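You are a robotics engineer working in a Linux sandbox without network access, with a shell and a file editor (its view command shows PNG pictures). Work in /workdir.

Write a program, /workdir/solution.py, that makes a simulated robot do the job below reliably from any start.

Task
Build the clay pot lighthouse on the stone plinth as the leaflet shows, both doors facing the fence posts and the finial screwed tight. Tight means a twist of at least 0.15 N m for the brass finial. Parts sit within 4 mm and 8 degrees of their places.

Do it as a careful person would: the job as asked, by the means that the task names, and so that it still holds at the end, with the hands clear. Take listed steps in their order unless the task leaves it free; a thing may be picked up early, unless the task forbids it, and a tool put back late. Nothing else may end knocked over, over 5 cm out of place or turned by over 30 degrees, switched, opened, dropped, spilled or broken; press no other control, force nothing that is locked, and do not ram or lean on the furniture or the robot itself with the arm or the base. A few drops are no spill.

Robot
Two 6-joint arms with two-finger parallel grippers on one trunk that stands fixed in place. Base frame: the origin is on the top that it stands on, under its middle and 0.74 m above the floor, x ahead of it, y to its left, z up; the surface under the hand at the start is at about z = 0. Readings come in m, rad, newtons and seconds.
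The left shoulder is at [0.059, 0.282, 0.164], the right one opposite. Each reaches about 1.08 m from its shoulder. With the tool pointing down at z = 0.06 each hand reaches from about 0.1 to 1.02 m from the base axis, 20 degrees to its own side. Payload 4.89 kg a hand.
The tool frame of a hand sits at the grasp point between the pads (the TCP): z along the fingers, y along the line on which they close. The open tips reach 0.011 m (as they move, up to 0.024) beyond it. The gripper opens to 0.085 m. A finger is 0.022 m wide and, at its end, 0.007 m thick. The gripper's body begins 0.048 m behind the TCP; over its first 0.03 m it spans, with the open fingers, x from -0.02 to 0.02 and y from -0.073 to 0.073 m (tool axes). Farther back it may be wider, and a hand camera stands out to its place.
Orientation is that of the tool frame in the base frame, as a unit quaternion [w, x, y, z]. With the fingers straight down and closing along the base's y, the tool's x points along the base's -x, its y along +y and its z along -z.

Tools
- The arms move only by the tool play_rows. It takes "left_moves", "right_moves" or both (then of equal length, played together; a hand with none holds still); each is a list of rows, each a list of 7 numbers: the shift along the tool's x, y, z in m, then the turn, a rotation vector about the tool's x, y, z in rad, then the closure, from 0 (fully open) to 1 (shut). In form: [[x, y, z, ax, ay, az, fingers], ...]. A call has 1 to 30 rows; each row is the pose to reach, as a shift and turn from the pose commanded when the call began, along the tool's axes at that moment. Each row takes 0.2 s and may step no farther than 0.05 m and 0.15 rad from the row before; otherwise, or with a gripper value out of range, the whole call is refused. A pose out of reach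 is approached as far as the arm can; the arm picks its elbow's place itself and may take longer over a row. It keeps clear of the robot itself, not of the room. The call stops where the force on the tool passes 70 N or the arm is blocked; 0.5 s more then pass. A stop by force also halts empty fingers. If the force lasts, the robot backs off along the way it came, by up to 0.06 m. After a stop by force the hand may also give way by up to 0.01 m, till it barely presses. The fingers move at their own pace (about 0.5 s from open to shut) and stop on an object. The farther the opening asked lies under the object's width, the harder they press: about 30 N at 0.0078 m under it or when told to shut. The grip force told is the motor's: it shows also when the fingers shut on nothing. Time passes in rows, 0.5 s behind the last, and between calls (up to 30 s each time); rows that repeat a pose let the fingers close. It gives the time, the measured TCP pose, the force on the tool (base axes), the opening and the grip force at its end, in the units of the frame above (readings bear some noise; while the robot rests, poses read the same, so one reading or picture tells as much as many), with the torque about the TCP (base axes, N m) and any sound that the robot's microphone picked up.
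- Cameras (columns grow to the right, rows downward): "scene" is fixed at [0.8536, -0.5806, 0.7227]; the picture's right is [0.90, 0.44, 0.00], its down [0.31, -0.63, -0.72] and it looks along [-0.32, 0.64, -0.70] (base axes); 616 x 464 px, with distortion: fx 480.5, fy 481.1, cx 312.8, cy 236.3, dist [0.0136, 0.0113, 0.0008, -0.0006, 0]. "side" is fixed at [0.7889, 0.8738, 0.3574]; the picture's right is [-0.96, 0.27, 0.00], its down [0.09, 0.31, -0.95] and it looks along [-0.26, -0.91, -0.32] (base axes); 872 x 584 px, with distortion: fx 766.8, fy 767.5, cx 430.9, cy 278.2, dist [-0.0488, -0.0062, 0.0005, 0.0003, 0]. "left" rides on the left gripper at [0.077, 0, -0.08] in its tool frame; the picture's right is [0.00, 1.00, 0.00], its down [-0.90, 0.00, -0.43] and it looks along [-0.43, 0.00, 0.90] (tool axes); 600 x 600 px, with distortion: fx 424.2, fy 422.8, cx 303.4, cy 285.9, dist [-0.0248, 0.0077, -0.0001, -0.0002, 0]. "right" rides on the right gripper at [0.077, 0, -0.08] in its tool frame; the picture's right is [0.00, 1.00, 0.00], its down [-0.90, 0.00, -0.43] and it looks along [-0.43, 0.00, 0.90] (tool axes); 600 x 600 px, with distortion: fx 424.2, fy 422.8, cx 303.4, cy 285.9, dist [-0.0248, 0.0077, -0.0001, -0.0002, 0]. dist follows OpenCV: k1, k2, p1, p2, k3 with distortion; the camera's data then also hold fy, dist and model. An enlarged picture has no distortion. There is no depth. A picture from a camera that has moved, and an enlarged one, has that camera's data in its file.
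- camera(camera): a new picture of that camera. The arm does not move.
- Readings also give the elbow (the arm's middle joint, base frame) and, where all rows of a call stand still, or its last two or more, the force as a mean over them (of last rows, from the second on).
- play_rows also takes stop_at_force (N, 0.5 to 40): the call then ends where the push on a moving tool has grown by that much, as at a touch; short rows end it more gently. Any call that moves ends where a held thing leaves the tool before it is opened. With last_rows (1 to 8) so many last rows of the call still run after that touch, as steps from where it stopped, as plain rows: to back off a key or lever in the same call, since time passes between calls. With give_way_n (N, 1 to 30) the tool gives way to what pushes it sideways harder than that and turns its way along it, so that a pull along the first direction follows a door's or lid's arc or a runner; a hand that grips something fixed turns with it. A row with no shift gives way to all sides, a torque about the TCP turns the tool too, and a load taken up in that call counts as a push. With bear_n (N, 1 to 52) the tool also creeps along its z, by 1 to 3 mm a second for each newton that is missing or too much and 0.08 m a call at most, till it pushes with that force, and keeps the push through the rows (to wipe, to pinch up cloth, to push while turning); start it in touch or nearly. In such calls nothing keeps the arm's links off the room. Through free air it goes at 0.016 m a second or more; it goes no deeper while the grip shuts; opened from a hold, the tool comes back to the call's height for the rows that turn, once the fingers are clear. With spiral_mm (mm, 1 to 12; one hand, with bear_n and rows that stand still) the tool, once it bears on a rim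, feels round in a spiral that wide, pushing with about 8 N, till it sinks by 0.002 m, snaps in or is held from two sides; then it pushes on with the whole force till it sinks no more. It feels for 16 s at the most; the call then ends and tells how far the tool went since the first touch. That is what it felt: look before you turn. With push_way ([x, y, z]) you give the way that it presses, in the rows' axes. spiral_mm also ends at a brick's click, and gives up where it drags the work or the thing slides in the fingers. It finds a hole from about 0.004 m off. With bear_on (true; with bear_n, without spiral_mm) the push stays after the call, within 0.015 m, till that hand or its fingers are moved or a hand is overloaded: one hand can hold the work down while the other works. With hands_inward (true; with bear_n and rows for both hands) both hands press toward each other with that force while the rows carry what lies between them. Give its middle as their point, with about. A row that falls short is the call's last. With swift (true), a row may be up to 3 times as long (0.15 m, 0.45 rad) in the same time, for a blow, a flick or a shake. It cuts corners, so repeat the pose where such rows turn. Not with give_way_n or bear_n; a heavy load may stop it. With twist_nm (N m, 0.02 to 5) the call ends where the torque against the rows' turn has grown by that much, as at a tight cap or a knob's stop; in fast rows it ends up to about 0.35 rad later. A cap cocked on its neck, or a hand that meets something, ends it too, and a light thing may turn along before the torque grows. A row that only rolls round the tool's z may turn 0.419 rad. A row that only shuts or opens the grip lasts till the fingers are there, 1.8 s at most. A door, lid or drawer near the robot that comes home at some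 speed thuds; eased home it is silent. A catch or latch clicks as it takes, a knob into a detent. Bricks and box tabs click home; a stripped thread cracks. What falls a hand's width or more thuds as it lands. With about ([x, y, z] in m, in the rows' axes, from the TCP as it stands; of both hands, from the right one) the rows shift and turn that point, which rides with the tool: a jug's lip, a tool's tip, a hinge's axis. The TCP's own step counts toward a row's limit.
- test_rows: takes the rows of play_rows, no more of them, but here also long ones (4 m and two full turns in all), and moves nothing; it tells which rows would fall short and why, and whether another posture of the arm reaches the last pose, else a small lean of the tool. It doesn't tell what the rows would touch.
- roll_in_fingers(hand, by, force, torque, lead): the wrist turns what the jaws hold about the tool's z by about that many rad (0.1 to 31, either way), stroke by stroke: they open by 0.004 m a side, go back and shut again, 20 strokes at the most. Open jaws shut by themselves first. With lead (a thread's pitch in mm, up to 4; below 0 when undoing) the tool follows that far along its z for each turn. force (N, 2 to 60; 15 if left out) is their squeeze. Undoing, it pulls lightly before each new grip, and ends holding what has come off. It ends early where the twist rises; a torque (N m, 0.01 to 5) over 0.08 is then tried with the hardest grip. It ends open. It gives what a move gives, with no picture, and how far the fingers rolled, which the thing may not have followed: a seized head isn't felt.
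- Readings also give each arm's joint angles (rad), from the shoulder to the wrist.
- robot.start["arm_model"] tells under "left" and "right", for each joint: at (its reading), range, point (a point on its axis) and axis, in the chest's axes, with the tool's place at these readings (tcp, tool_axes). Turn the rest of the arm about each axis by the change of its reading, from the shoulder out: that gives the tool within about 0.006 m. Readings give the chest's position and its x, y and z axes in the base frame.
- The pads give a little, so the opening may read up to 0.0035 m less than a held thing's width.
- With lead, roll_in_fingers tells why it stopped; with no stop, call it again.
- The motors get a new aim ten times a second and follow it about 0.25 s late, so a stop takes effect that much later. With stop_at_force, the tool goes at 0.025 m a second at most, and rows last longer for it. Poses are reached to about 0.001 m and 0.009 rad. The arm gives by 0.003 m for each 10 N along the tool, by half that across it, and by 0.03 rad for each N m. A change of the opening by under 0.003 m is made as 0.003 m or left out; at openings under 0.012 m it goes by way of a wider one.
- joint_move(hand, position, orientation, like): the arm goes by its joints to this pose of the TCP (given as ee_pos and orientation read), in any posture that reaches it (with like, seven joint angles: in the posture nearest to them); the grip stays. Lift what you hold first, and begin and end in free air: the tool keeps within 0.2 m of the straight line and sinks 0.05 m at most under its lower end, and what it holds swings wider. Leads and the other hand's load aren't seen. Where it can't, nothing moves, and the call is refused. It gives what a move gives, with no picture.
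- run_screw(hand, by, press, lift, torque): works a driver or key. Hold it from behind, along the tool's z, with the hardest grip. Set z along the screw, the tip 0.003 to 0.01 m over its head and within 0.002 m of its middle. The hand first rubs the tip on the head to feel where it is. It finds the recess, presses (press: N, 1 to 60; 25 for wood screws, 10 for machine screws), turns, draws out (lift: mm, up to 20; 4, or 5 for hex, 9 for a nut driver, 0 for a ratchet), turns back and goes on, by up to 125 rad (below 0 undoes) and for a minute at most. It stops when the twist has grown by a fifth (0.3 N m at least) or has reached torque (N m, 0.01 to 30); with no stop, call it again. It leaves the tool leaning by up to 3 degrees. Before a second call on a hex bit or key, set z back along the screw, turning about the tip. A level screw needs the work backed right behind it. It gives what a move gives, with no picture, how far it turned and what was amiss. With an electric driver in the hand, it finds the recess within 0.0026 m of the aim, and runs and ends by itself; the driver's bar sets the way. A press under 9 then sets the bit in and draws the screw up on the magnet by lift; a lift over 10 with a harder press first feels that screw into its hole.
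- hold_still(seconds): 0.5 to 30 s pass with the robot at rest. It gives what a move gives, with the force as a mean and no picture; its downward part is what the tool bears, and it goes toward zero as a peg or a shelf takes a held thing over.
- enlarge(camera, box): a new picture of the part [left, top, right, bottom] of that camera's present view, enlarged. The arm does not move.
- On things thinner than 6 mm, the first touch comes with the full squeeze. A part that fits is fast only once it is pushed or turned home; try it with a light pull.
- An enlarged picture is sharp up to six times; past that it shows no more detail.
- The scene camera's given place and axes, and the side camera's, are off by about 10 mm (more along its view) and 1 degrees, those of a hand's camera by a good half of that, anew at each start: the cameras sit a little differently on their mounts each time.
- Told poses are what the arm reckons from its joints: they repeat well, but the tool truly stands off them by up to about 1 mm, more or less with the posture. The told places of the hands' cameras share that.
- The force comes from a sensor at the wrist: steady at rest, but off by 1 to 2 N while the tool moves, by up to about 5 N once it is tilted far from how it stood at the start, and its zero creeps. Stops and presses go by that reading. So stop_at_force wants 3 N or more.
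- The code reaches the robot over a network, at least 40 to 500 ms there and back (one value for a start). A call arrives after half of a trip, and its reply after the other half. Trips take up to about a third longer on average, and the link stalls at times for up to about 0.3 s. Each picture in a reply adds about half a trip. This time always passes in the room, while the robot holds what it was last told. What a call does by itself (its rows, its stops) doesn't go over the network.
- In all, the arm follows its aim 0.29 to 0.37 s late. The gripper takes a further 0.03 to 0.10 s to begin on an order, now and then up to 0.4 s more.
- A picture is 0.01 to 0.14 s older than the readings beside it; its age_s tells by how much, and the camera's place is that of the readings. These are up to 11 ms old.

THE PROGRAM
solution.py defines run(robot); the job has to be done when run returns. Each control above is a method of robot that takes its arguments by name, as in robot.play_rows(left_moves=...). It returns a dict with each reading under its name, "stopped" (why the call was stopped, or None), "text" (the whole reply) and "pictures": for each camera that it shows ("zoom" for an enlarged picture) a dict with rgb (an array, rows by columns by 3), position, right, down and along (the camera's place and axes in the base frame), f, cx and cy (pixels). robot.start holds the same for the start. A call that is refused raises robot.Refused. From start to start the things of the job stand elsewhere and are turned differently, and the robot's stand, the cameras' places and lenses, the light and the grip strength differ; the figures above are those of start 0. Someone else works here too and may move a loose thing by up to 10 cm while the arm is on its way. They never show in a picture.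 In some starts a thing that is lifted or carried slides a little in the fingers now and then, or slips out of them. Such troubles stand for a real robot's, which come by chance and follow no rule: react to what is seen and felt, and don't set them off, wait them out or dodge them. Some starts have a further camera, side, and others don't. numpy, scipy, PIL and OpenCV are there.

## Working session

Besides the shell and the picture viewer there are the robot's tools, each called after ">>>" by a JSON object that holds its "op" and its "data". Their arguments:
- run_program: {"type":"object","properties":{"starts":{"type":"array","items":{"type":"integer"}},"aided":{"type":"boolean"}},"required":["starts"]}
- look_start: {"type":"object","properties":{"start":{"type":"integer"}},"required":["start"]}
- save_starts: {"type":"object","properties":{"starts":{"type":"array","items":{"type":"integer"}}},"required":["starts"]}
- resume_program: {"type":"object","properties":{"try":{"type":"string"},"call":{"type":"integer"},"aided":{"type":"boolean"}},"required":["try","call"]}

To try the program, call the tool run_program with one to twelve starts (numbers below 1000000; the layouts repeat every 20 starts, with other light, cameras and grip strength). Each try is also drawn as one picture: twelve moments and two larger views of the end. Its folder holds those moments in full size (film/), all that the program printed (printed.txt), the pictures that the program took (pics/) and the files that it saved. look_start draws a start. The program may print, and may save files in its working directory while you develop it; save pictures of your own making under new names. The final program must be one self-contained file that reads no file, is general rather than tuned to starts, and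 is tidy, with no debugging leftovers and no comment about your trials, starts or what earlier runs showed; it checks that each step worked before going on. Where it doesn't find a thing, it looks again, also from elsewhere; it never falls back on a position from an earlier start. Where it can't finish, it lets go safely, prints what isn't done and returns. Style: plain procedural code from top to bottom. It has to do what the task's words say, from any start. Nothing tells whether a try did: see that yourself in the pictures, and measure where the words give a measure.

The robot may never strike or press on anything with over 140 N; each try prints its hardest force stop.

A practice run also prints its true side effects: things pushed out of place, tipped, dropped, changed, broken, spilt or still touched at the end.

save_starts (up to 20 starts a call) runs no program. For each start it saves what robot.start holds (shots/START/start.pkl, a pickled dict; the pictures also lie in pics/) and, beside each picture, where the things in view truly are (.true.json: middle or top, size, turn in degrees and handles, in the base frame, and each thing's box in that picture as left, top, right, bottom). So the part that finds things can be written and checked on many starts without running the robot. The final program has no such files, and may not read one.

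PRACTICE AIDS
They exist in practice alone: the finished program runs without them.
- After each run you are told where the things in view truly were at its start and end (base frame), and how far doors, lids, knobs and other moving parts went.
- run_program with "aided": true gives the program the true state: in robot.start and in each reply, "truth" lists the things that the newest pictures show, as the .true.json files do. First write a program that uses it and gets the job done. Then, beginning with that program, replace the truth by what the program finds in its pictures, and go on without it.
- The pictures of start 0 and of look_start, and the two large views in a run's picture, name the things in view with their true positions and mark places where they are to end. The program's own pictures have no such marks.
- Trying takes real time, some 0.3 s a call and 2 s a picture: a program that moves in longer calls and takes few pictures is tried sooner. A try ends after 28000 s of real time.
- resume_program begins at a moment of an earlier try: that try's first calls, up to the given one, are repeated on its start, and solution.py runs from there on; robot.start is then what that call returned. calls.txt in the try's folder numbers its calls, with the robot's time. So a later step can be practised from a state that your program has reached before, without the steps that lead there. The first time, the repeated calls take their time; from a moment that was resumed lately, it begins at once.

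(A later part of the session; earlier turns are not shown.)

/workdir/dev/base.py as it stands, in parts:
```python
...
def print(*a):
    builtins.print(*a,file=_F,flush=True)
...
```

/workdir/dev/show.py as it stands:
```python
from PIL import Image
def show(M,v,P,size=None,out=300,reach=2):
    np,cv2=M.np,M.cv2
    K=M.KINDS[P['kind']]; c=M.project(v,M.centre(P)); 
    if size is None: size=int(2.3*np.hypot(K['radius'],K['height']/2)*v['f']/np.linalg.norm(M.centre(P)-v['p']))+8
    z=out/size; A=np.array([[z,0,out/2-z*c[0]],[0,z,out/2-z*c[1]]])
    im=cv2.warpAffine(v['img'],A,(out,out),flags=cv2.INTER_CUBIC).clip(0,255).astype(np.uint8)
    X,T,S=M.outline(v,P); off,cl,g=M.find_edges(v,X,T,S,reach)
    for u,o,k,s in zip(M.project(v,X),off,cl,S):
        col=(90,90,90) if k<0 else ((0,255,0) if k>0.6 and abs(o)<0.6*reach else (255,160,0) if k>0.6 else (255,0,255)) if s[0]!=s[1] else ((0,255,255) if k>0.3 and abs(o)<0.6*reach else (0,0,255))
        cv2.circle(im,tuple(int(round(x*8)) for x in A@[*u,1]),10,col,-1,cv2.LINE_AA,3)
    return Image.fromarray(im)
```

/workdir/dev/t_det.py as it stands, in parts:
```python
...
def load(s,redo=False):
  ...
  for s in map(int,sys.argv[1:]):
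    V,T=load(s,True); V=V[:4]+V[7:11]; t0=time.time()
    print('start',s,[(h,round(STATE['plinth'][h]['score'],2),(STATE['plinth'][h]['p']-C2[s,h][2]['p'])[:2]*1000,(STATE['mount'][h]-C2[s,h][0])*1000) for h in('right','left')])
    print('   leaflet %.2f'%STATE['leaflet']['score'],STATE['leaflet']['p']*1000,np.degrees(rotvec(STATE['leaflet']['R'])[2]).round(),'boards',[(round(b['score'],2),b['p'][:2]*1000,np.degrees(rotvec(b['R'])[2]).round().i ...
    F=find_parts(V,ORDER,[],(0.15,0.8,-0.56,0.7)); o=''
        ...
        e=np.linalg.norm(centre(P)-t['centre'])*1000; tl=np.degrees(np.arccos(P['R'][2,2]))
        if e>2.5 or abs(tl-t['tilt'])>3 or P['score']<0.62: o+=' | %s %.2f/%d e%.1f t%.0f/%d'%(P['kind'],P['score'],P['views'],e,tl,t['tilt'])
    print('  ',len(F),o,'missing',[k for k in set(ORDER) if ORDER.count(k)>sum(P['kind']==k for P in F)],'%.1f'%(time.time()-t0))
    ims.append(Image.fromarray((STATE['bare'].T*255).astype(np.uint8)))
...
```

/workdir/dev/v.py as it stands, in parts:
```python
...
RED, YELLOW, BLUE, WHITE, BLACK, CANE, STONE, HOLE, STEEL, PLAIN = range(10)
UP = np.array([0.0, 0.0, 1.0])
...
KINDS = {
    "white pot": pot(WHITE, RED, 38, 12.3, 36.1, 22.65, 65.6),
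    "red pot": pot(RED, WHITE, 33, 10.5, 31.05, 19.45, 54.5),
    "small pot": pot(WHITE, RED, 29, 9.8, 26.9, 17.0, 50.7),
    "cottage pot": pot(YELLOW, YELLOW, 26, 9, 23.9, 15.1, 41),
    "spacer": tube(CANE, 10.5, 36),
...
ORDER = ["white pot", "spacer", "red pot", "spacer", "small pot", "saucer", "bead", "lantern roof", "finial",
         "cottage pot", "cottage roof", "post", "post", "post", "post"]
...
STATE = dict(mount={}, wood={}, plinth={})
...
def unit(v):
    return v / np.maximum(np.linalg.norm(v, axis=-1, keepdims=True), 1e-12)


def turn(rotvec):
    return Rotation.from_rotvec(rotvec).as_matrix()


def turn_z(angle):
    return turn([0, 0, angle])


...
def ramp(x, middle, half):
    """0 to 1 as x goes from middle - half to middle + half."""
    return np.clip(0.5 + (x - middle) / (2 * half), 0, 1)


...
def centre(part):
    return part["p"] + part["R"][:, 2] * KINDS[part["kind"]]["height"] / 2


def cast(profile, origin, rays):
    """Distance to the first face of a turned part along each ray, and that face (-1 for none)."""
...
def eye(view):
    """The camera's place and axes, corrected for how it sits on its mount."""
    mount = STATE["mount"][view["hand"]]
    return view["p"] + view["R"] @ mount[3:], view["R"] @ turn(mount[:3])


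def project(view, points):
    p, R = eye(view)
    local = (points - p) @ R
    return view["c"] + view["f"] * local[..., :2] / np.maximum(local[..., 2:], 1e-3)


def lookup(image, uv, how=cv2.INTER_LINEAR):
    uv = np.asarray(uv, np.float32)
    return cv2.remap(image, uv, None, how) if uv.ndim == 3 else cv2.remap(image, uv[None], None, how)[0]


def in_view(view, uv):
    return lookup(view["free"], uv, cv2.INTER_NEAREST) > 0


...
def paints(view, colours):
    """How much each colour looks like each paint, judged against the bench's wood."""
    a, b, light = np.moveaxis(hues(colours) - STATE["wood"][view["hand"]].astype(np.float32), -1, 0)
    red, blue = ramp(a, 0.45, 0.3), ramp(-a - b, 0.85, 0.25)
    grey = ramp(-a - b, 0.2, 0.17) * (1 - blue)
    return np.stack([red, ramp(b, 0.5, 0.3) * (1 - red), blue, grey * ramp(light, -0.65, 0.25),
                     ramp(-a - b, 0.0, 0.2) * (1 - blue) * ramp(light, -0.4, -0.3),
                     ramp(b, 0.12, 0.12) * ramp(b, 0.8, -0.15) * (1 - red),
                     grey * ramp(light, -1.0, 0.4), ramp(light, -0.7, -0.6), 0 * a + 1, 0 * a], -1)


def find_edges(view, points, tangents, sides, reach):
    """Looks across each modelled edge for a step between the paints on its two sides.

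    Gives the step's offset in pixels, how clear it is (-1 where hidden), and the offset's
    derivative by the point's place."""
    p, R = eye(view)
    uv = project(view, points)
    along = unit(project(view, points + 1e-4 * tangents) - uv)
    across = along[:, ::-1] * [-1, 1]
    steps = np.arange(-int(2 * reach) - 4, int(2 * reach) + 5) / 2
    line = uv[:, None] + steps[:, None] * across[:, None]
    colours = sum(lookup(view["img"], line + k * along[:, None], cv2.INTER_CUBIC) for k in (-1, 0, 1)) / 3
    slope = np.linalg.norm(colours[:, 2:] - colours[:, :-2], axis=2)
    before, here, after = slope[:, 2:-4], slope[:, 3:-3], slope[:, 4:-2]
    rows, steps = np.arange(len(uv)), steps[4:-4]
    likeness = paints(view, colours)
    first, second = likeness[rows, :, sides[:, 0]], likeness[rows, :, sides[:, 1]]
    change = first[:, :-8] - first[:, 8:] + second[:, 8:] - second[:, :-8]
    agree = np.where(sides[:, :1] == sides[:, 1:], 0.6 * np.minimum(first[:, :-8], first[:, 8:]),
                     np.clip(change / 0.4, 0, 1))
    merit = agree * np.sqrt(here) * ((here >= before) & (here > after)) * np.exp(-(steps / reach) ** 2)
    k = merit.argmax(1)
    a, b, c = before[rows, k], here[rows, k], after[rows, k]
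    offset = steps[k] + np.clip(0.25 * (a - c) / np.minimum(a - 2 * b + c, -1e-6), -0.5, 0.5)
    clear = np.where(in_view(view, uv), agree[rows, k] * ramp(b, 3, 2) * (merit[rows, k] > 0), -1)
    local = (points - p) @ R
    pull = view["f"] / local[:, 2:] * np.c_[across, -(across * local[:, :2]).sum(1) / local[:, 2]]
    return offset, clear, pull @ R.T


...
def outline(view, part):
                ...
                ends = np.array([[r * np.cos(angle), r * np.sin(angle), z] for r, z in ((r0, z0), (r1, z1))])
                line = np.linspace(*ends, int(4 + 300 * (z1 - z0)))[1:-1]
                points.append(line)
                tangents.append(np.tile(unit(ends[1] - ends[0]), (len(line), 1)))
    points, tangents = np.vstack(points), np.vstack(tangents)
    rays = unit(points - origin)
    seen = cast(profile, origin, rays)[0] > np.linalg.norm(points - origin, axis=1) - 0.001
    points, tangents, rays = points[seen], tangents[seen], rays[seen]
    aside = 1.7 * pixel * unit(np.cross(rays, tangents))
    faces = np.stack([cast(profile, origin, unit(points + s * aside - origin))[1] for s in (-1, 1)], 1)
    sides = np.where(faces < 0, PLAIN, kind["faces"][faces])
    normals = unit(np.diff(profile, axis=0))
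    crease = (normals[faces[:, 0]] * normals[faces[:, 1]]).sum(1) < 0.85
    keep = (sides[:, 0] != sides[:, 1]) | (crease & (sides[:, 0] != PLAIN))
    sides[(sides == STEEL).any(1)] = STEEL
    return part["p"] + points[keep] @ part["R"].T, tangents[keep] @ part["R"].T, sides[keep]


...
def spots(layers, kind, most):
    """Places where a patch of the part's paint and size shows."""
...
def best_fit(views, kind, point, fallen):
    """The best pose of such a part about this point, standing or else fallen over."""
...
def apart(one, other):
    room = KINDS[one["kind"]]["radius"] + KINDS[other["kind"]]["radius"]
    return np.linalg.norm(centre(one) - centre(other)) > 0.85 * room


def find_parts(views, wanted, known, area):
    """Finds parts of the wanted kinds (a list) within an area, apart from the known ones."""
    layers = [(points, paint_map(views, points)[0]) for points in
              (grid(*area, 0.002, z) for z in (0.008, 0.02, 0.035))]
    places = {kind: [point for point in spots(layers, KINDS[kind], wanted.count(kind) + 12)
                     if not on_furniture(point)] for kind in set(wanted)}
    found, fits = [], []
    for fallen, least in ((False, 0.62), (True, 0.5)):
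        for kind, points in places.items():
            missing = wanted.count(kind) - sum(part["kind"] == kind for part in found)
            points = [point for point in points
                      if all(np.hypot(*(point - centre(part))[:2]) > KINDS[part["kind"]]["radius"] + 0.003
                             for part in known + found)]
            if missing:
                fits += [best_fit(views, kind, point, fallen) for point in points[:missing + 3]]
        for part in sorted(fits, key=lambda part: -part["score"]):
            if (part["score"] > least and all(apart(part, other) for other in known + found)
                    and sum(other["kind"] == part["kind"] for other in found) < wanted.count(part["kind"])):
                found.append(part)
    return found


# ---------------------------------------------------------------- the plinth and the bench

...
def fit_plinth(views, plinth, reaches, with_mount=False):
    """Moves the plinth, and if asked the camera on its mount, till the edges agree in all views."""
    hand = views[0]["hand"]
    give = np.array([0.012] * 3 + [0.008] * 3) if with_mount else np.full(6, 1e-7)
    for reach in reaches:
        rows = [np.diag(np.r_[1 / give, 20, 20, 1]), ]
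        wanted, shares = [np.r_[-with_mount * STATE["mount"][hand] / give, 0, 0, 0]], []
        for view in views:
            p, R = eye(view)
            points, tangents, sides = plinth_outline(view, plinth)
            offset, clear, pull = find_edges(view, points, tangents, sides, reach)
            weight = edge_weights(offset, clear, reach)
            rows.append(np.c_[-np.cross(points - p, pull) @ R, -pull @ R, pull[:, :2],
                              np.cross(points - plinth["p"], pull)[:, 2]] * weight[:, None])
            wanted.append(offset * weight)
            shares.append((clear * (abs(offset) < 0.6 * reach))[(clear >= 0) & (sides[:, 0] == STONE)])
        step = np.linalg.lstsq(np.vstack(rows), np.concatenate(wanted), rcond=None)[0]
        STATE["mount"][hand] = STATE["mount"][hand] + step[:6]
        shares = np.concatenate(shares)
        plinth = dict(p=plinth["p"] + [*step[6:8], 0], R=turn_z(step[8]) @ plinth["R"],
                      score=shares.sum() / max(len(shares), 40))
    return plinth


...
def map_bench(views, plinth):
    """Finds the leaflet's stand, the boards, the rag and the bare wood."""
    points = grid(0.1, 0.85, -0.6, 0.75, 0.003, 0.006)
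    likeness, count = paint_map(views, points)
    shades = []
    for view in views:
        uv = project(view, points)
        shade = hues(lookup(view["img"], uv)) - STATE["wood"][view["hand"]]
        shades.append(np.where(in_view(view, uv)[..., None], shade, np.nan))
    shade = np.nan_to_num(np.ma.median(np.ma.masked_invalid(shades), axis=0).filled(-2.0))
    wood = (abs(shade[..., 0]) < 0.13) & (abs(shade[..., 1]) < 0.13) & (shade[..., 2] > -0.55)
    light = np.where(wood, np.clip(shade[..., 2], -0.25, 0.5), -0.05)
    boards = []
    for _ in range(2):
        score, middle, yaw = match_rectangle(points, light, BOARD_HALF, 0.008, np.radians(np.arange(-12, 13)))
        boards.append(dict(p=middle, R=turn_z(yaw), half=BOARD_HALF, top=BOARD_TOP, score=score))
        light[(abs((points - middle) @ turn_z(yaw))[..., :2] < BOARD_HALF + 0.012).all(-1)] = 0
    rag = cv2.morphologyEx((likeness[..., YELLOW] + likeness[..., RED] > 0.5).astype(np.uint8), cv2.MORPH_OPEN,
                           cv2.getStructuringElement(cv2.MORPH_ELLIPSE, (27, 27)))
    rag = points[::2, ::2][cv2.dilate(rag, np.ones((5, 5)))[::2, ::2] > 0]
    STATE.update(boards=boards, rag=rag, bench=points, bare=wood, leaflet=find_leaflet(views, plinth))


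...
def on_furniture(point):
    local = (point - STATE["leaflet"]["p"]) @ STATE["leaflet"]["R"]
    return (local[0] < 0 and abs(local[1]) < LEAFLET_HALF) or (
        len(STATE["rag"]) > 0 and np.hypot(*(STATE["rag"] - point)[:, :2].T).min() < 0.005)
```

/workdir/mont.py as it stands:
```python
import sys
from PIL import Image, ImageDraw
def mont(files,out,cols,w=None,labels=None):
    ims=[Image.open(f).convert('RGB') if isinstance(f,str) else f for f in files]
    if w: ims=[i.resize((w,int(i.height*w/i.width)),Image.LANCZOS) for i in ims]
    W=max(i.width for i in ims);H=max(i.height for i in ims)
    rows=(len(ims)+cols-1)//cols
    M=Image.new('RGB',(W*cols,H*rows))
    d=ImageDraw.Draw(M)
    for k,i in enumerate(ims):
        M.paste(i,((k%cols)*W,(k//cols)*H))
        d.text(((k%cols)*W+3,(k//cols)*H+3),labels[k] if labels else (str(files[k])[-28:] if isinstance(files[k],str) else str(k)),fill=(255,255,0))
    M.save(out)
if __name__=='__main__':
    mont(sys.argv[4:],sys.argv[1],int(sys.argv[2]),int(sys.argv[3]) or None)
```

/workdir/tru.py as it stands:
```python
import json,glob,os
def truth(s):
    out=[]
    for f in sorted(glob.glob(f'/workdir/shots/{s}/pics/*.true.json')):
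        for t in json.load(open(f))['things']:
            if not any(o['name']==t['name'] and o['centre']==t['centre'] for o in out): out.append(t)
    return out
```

View /workdir/pics/t.png

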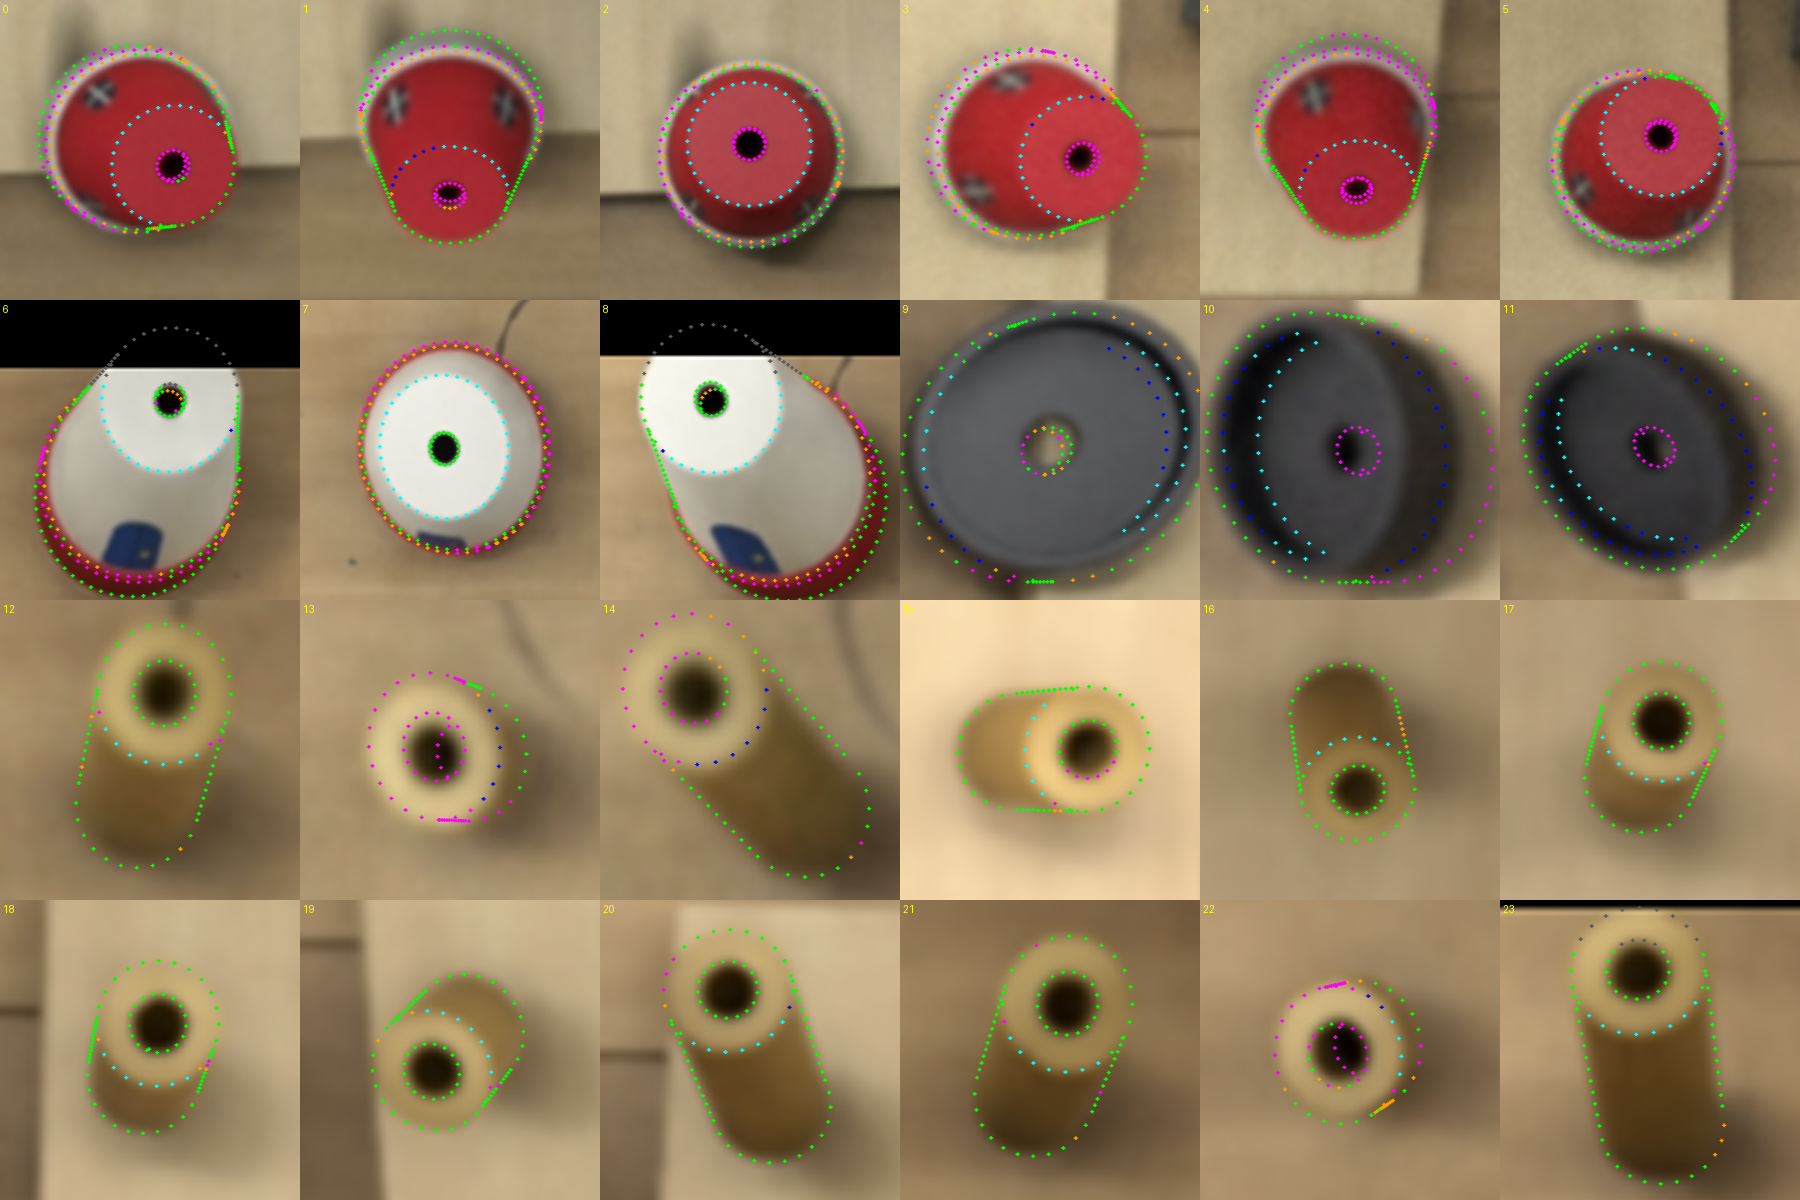

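```bash
cd /workdir; python3 - <<'E'
s=open('dev/v.py').read()
a=s.index('    aside = 1.7'); b=s.index('    sides[(sides == STEEL)')
s=s[:a]+'''    aside = pixel * unit(np.cross(rays, tangents))
    faces = np.stack([cast(profile, origin, unit(points + s * aside - origin))[1] for s in (-2, -0.1, 0.1, 2)], 1)
    colours = np.where(faces < 0, PLAIN, kind["faces"][faces])
    normals = unit(np.diff(profile, axis=0))
    crease = (normals[faces[:, 1]] * normals[faces[:, 2]]).sum(1) < 0.85
    keep = np.where(colours[:, 1] == colours[:, 2],
                    crease & (colours == colours[:, :1]).all(1) & (colours[:, 0] < HOLE),
                    (colours[:, 0] == colours[:, 1]) & (colours[:, 2] == colours[:, 3]))
    sides = colours[:, 1:3]
'''+s[b:]
s=s.replace("ramp(-a - b, 0.0, 0.2) * (1 - blue) * ramp(light, -0.4, -0.3)","ramp(-a - b, -0.05, 0.3) * (1 - blue) * ramp(light, -0.5, -0.7)")
s=s.replace("ramp(light, -0.7, -0.6), 0 * a + 1","2 * ramp(light, -0.8, -1.1), 0 * a + 1")
s=s.replace("np.clip(change / 0.4, 0, 1)","np.clip(change / 0.3, 0, 1)")
s=s.replace("likeness[..., YELLOW] + likeness[..., RED] > 0.5","likeness[..., [RED, YELLOW, CANE]].sum(-1) > 0.6")
a=s.index('    places = {kind: [point'); b=s.index('# ---------------------------------------------------------------- the plinth and')
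s=s[:a]+'''    kinds = sorted(set(wanted), key=lambda kind: -KINDS[kind]["radius"])
    places = {kind: [point for point in spots(layers, KINDS[kind], 40) if not on_furniture(point)]
              for kind in kinds}
    found, doubtful = [], []

    def missing(kind):
        return wanted.count(kind) - sum(part["kind"] == kind for part in found)

    def accept(part, least):
        if part["score"] > least and missing(part["kind"]) and all(apart(part, other) for other in known + found):
            found.append(part)

    for fallen in (False, True):
        for kind in kinds:
            tries = missing(kind) + 3
            for point in places[kind]:
                if tries and missing(kind) and all(
                        np.hypot(*(point - centre(part))[:2]) > KINDS[part["kind"]]["radius"] + 0.004
                        for part in known + found):
                    tries -= 1
                    doubtful.append(best_fit(views, kind, point, fallen))
                    if doubtful[-1]["views"] > 1 or len(views) == 1:
                        accept(doubtful[-1], 0.75)
    for part in sorted(doubtful, key=lambda part: -part["score"]):
        accept(part, 0.55)
    return found


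'''+s[b:]
s=s.replace("score=shares.sum() / max(len(shares), 40))","score=float(shares.sum() / max(len(shares), 40)))")
open('dev/v.py','w').write(s)
t=open('dev/t_det.py').read()
t=t.replace("V,T=load(s,True)","V,T=load(s,'REDO' in os.environ)").replace("    print('start',s,[","    if 'CAL' in os.environ: print('start',s,[").replace("    print('   leaflet","    if 'CAL' in os.environ: print('   leaflet").replace("print('  ',len(F)","print(s,len(STATE['rag']),len(F)").replace("P['score']<0.62","P['score']<0.75")
open('dev/t_det.py','w').write(t)
E
REDO=1 python3 dev/t_det.py 1 6 7 8 9 12 > /tmp/o1 2>&1 & REDO=1 python3 dev/t_det.py 13 14 15 17 19; wait; cat /tmp/o1
```

```text
times 9.7 3.8 13 503 15  | post 0.74/4 e1.1 t1/0 missing [] 3.6
times 9.5 3.6 14 639 15  | finial 1.00/4 e0.3 t3/0 | cottage pot 0.79/1 e4.7 t18/0 | red pot 0.70/4 e2.6 t2/0 missing [] 3.1
times 9.5 3.7 15 520 15  | post 0.74/4 e0.4 t1/0 | red pot 0.68/5 e1.6 t2/0 missing [] 3.9
times 9.2 3.6 17 566 15  | saucer 0.87/3 e2.0 t6/0 missing [] 1.4
times 9.5 3.8 19 441 15  | finial 0.96/4 e1.0 t7/0 | post 0.90/3 e3.5 t84/90 | post 0.91/1 e6.5 t5/0 | red pot 0.71/5 e1.0 t1/0 missing [] 4.7
times 9.8 4.0 1 520 15  | post 0.74/4 e1.4 t1/0 | saucer 0.73/5 e1.7 t160/19 missing [] 3.8
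times 9.9 3.8 6 543 14  | finial 0.96/4 e0.7 t5/0 | post 0.79/4 e4.8 t89/90 | red pot 0.66/4 e1.8 t2/0 missing ['spacer'] 4.0
times 9.8 3.7 7 476 15  | post 0.86/4 e2.2 t82/90 | red pot 0.71/5 e2.9 t11/11 missing [] 2.6
times 9.8 3.6 8 504 14  | red pot 0.73/6 e1.2 t1/0 missing ['post'] 3.8
times 9.4 3.6 9 532 14  | post 0.69/5 e1.0 t2/0 | red pot 0.69/4 e2.2 t2/0 missing ['spacer'] 5.5
times 9.0 3.5 12 501 14  | spacer 0.69/3 e1.3 t0/0 | red pot 0.68/4 e2.4 t0/0 missing ['post'] 4.9
```

```bash
cd /workdir; cat > /tmp/a.py <<'E'
import sys; sys.path.insert(0,'dev')
from t_det import *
import v as M
from show import show
ims=[];lab=[]
for s in (6,8,9,12):
    V,T=load(s); V=V[:4]+V[7:11]
    F=find_parts(V,ORDER,[],(0.15,0.8,-0.56,0.7))
    for t in T:
        if not any(np.linalg.norm(centre(P)-t['centre'])<0.01 for P in F):
            name=t['kind']
            P=best_fit(V,name,np.array(t['centre']),t['tilt']>45); print(s,name,t['centre'],t['tilt'],P['score'],P['views'],(centre(P)-t['centre'])*1000,on_furniture(np.array(t['centre'])))
            U=[v for v in V if in_view(v,project(v,centre(P))[None])[0]]
            for v in (U*3)[:3]: ims.append(show(M,v,P,size=90))
mont(ims,'pics/t.png',6)
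for s in range(20): print(s,[(t['name'][:9],*np.round(t['centre'][:2],2).tolist()) for t in truth(s) if t['centre'][0]<0.34 or abs(t['centre'][1]-0.05)>0.46])
E
python3 - < /tmp/a.py
```

```text
6 spacer [0.294, -0.307, 0.018] 0 0.6219542026519775 3 [ 0.4 -0.9 -2. ] False
8 post [0.39, 0.425, 0.007] 90 0.8879411816596985 4 [-1.  -0.3 -0.2] False
9 spacer [0.307, -0.312, 0.018] 0 0.7320103645324707 3 [-0.2 -0.  -0.3] False
12 post [0.242, 0.269, 0.022] 0 0.0 0 [0. 0. 4.] False
0 [('white tow', 0.29, -0.25)]
1 []
2 [('white tow', 0.3, -0.31)]
3 [('gallery s', 0.32, 0.31)]
4 [('white tow', 0.45, -0.43)]
5 [('white tow', 0.44, -0.44), ('fence pos', 0.32, 0.29)]
6 [('cane spac', 0.29, -0.31)]
7 [('fence pos', 0.55, 0.57)]
8 [('white tow', 0.34, -0.3), ('fence pos', 0.3, 0.41), ('fence pos', 0.29, 0.35)]
9 [('cane spac', 0.31, -0.31)]
10 [('lantern r', 0.28, 0.4)]
11 [('red tower', 0.39, -0.43), ('small tow', 0.31, -0.31)]
12 [('cane spac', 0.32, -0.32), ('fence pos', 0.24, 0.27)]
13 [('white tow', 0.29, -0.27)]
14 [('white tow', 0.42, -0.41), ('cane spac', 0.32, -0.28), ('cottage p', 0.25, -0.27), ('cottage r', 0.32, 0.28)]
15 [('lantern r', 0.56, 0.52), ('cottage r', 0.48, 0.56)]
16 [('cottage r', 0.28, 0.3)]
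17 [('gallery s', 0.28, 0.37), ('fence pos', 0.33, 0.3)]
18 [('lantern r', 0.23, 0.38), ('cottage r', 0.53, 0.56)]
19 [('fence pos', 0.27, 0.35)]
```

View /workdir/pics/t.png

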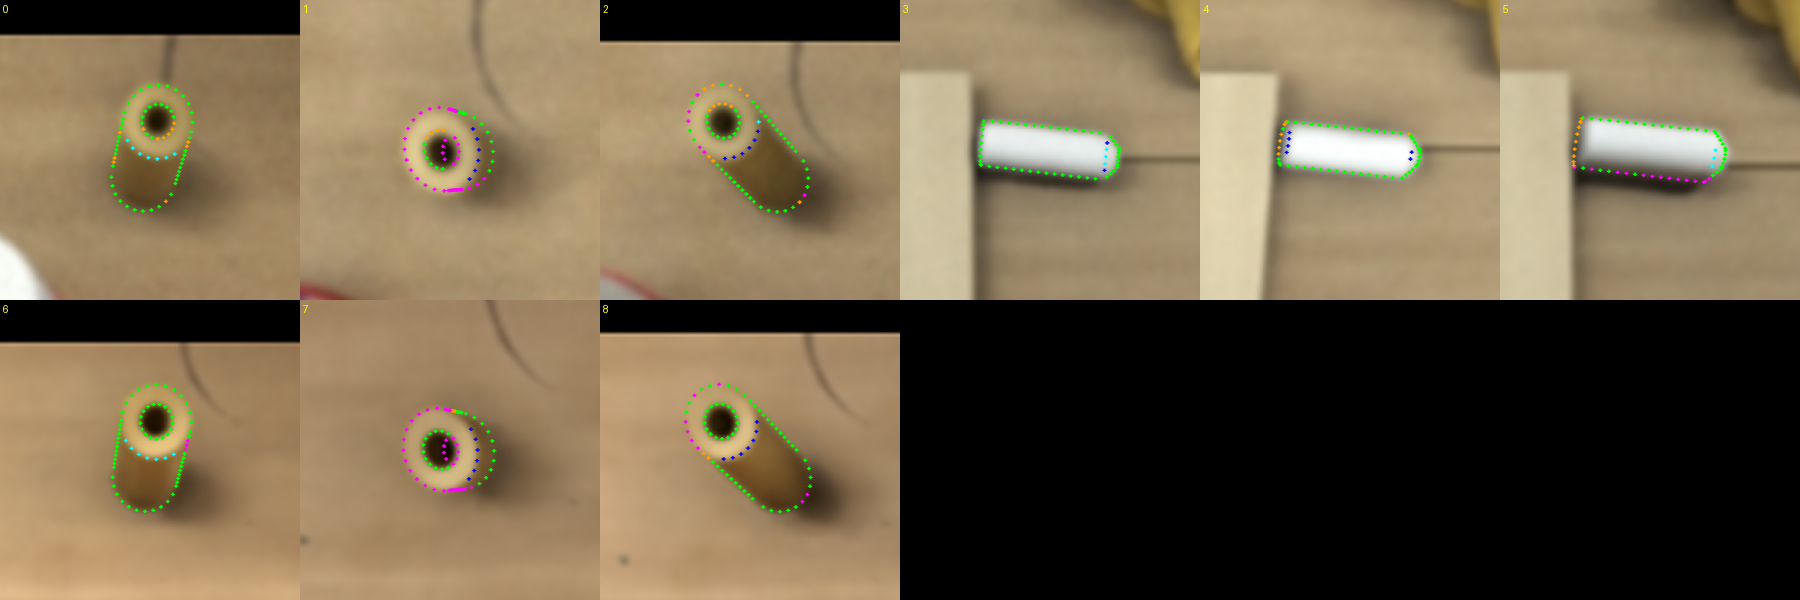

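```bash
cd /workdir; python3 - <<'E'
from PIL import Image
from mont import mont
ims=[Image.open('shots/7/pics/000_side.png'),Image.open('shots/0/pics/000_scene.png').crop((0,50,330,330)).resize((690,584),Image.LANCZOS),Image.open('runs/008_start7/film/11_70s.png').crop((300,60,616,330)).resize((690,584),Image.LANCZOS),Image.open('shots/12/pics/000_side.png')]
mont(ims,'pics/t.png',2)
E
```

```text
(no output)
```

View /workdir/pics/t.png

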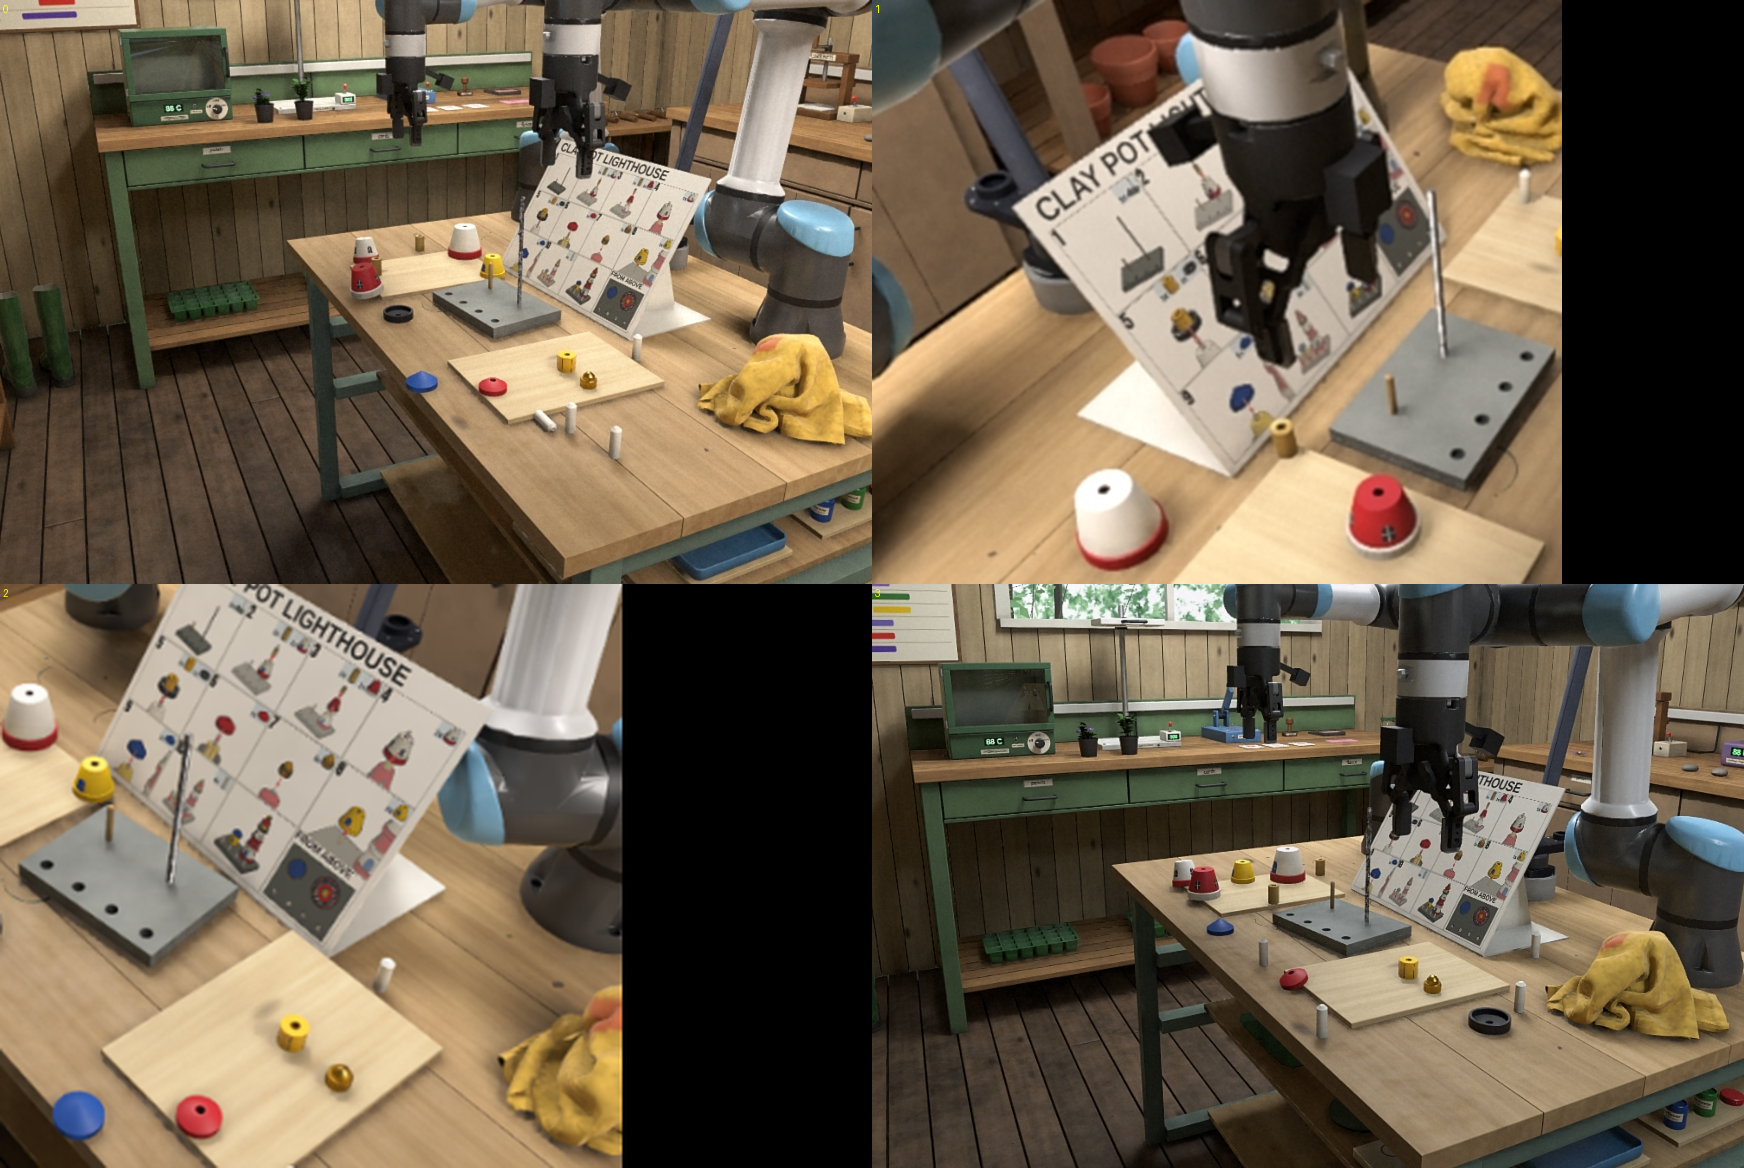

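```bash
cd /workdir; cat > /tmp/a.py <<'E'
import sys; sys.path.insert(0,'dev')
from t_det import *
ims=[];lab=[]
for s in (7,9,17):
    V,T=load(s)
    for name in ('white pot','red pot','small pot','cottage pot'):
        t=[t for t in T if t['kind']==name][0]
        P=best_fit(V,name,np.array(t['centre']),False); K=KINDS[name]
        ax=P['R'][:,2]; R=turn(np.cross(UP,ax))@turn_z(np.radians(t['yaw']-90))
        an,z=np.meshgrid(np.radians(np.arange(-180,180,0.6)),np.arange(K['height'],K['profile'][5,1],-0.0004))
        r=np.interp(z,K['profile'][5:7,1],K['profile'][5:7,0])
        X=P['p']+np.dstack([r*np.cos(an),r*np.sin(an),z])@R.T; Nn=unit(np.dstack([np.cos(an),np.sin(an),0*z+0.27]))@R.T
        tot=0;W=1e-9
        for v in V:
            uv=project(v,X); w=(np.clip((Nn*unit(eye(v)[0]-X)).sum(-1)-0.03,0,1)**3*in_view(v,uv))[...,None]; tot=tot+w*lookup(v['img'],uv);W=W+w
        im=(tot/W).astype(np.uint8); im[::4,75::75]=(0,255,0)
        ims.append(Image.fromarray(im)); lab.append('%d %s top %.0f'%(s,name,K['height']*1000))
mont(ims,'pics/t.png',2,labels=lab)
E
python3 - < /tmp/a.py; python3 - <<'E'
import pickle,glob
from PIL import Image
print(glob.glob('/workdir/runs/00[2-4]*/pics/*zoom*.png')[:40])
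E
```

```text
['/workdir/runs/002_start5/pics/004_zoom.png', '/workdir/runs/002_start5/pics/005_zoom.png', '/workdir/runs/002_start5/pics/007_zoom.png', '/workdir/runs/002_start5/pics/001_zoom.png', '/workdir/runs/002_start5/pics/006_zoom.png', '/workdir/runs/002_start5/pics/003_zoom.png', '/workdir/runs/002_start5/pics/002_zoom.png', '/workdir/runs/004_start0/pics/005_zoom.png', '/workdir/runs/004_start0/pics/009_zoom.png', '/workdir/runs/004_start0/pics/002_zoom.png']
```

View /workdir/pics/t.png

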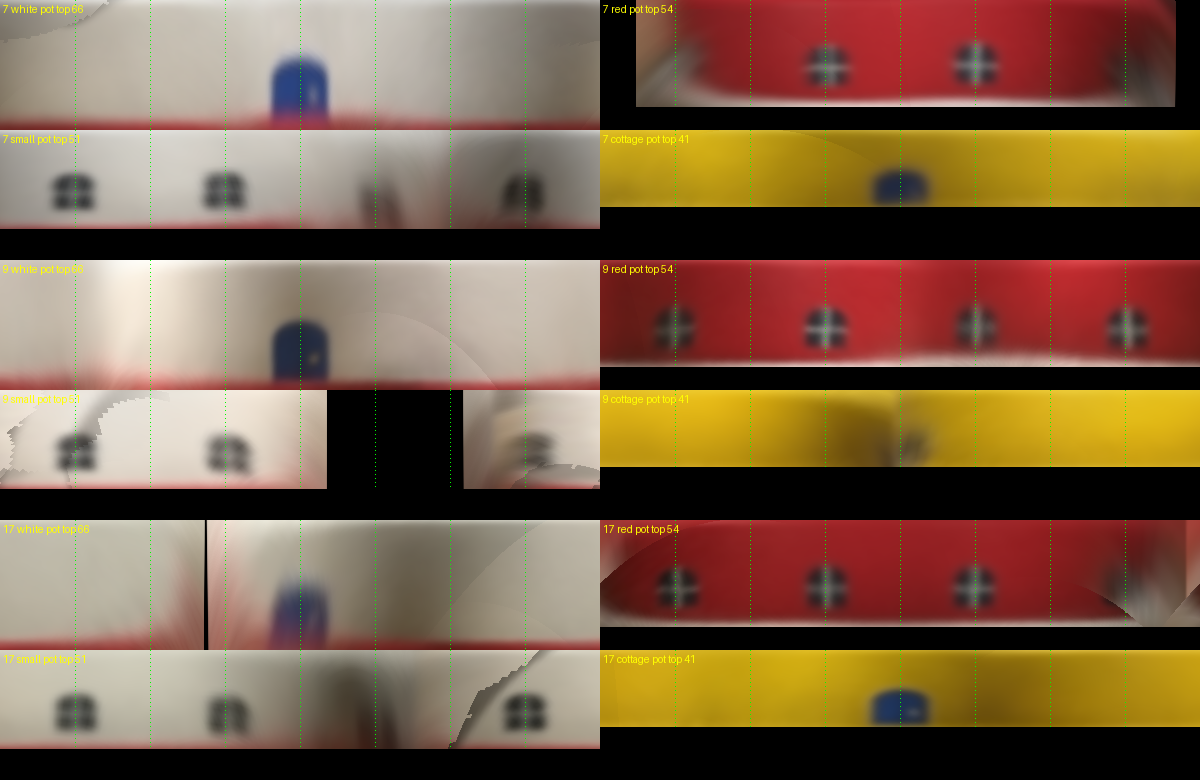

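```bash
cd /workdir; python3 mont.py pics/t.png 4 480 runs/002_start5/pics/00[1-7]_zoom.png runs/004_start0/pics/00[259]_zoom.png runs/003_start4/pics/*zoom.png 2>&1 || python3 mont.py pics/t.png 4 480 runs/002_start5/pics/00[1-7]_zoom.png runs/004_start0/pics/00[259]_zoom.png
```

```text
Traceback (most recent call last):
  File "/workdir/mont.py", line 15, in <module>
    mont(sys.argv[4:],sys.argv[1],int(sys.argv[2]),int(sys.argv[3]) or None)
    ~~~~^^^^^^^^^^^^^^^^^^^^^^^^^^^^^^^^^^^^^^^^^^^^^^^^^^^^^^^^^^^^^^^^^^^^
  File "/workdir/mont.py", line 4, in mont
    ims=[Image.open(f).convert('RGB') if isinstance(f,str) else f for f in files]
         ~~~~~~~~~~^^^
FileNotFoundError: [Errno 2] No such file or directory: 'runs/003_start4/pics/*zoom.png'
```

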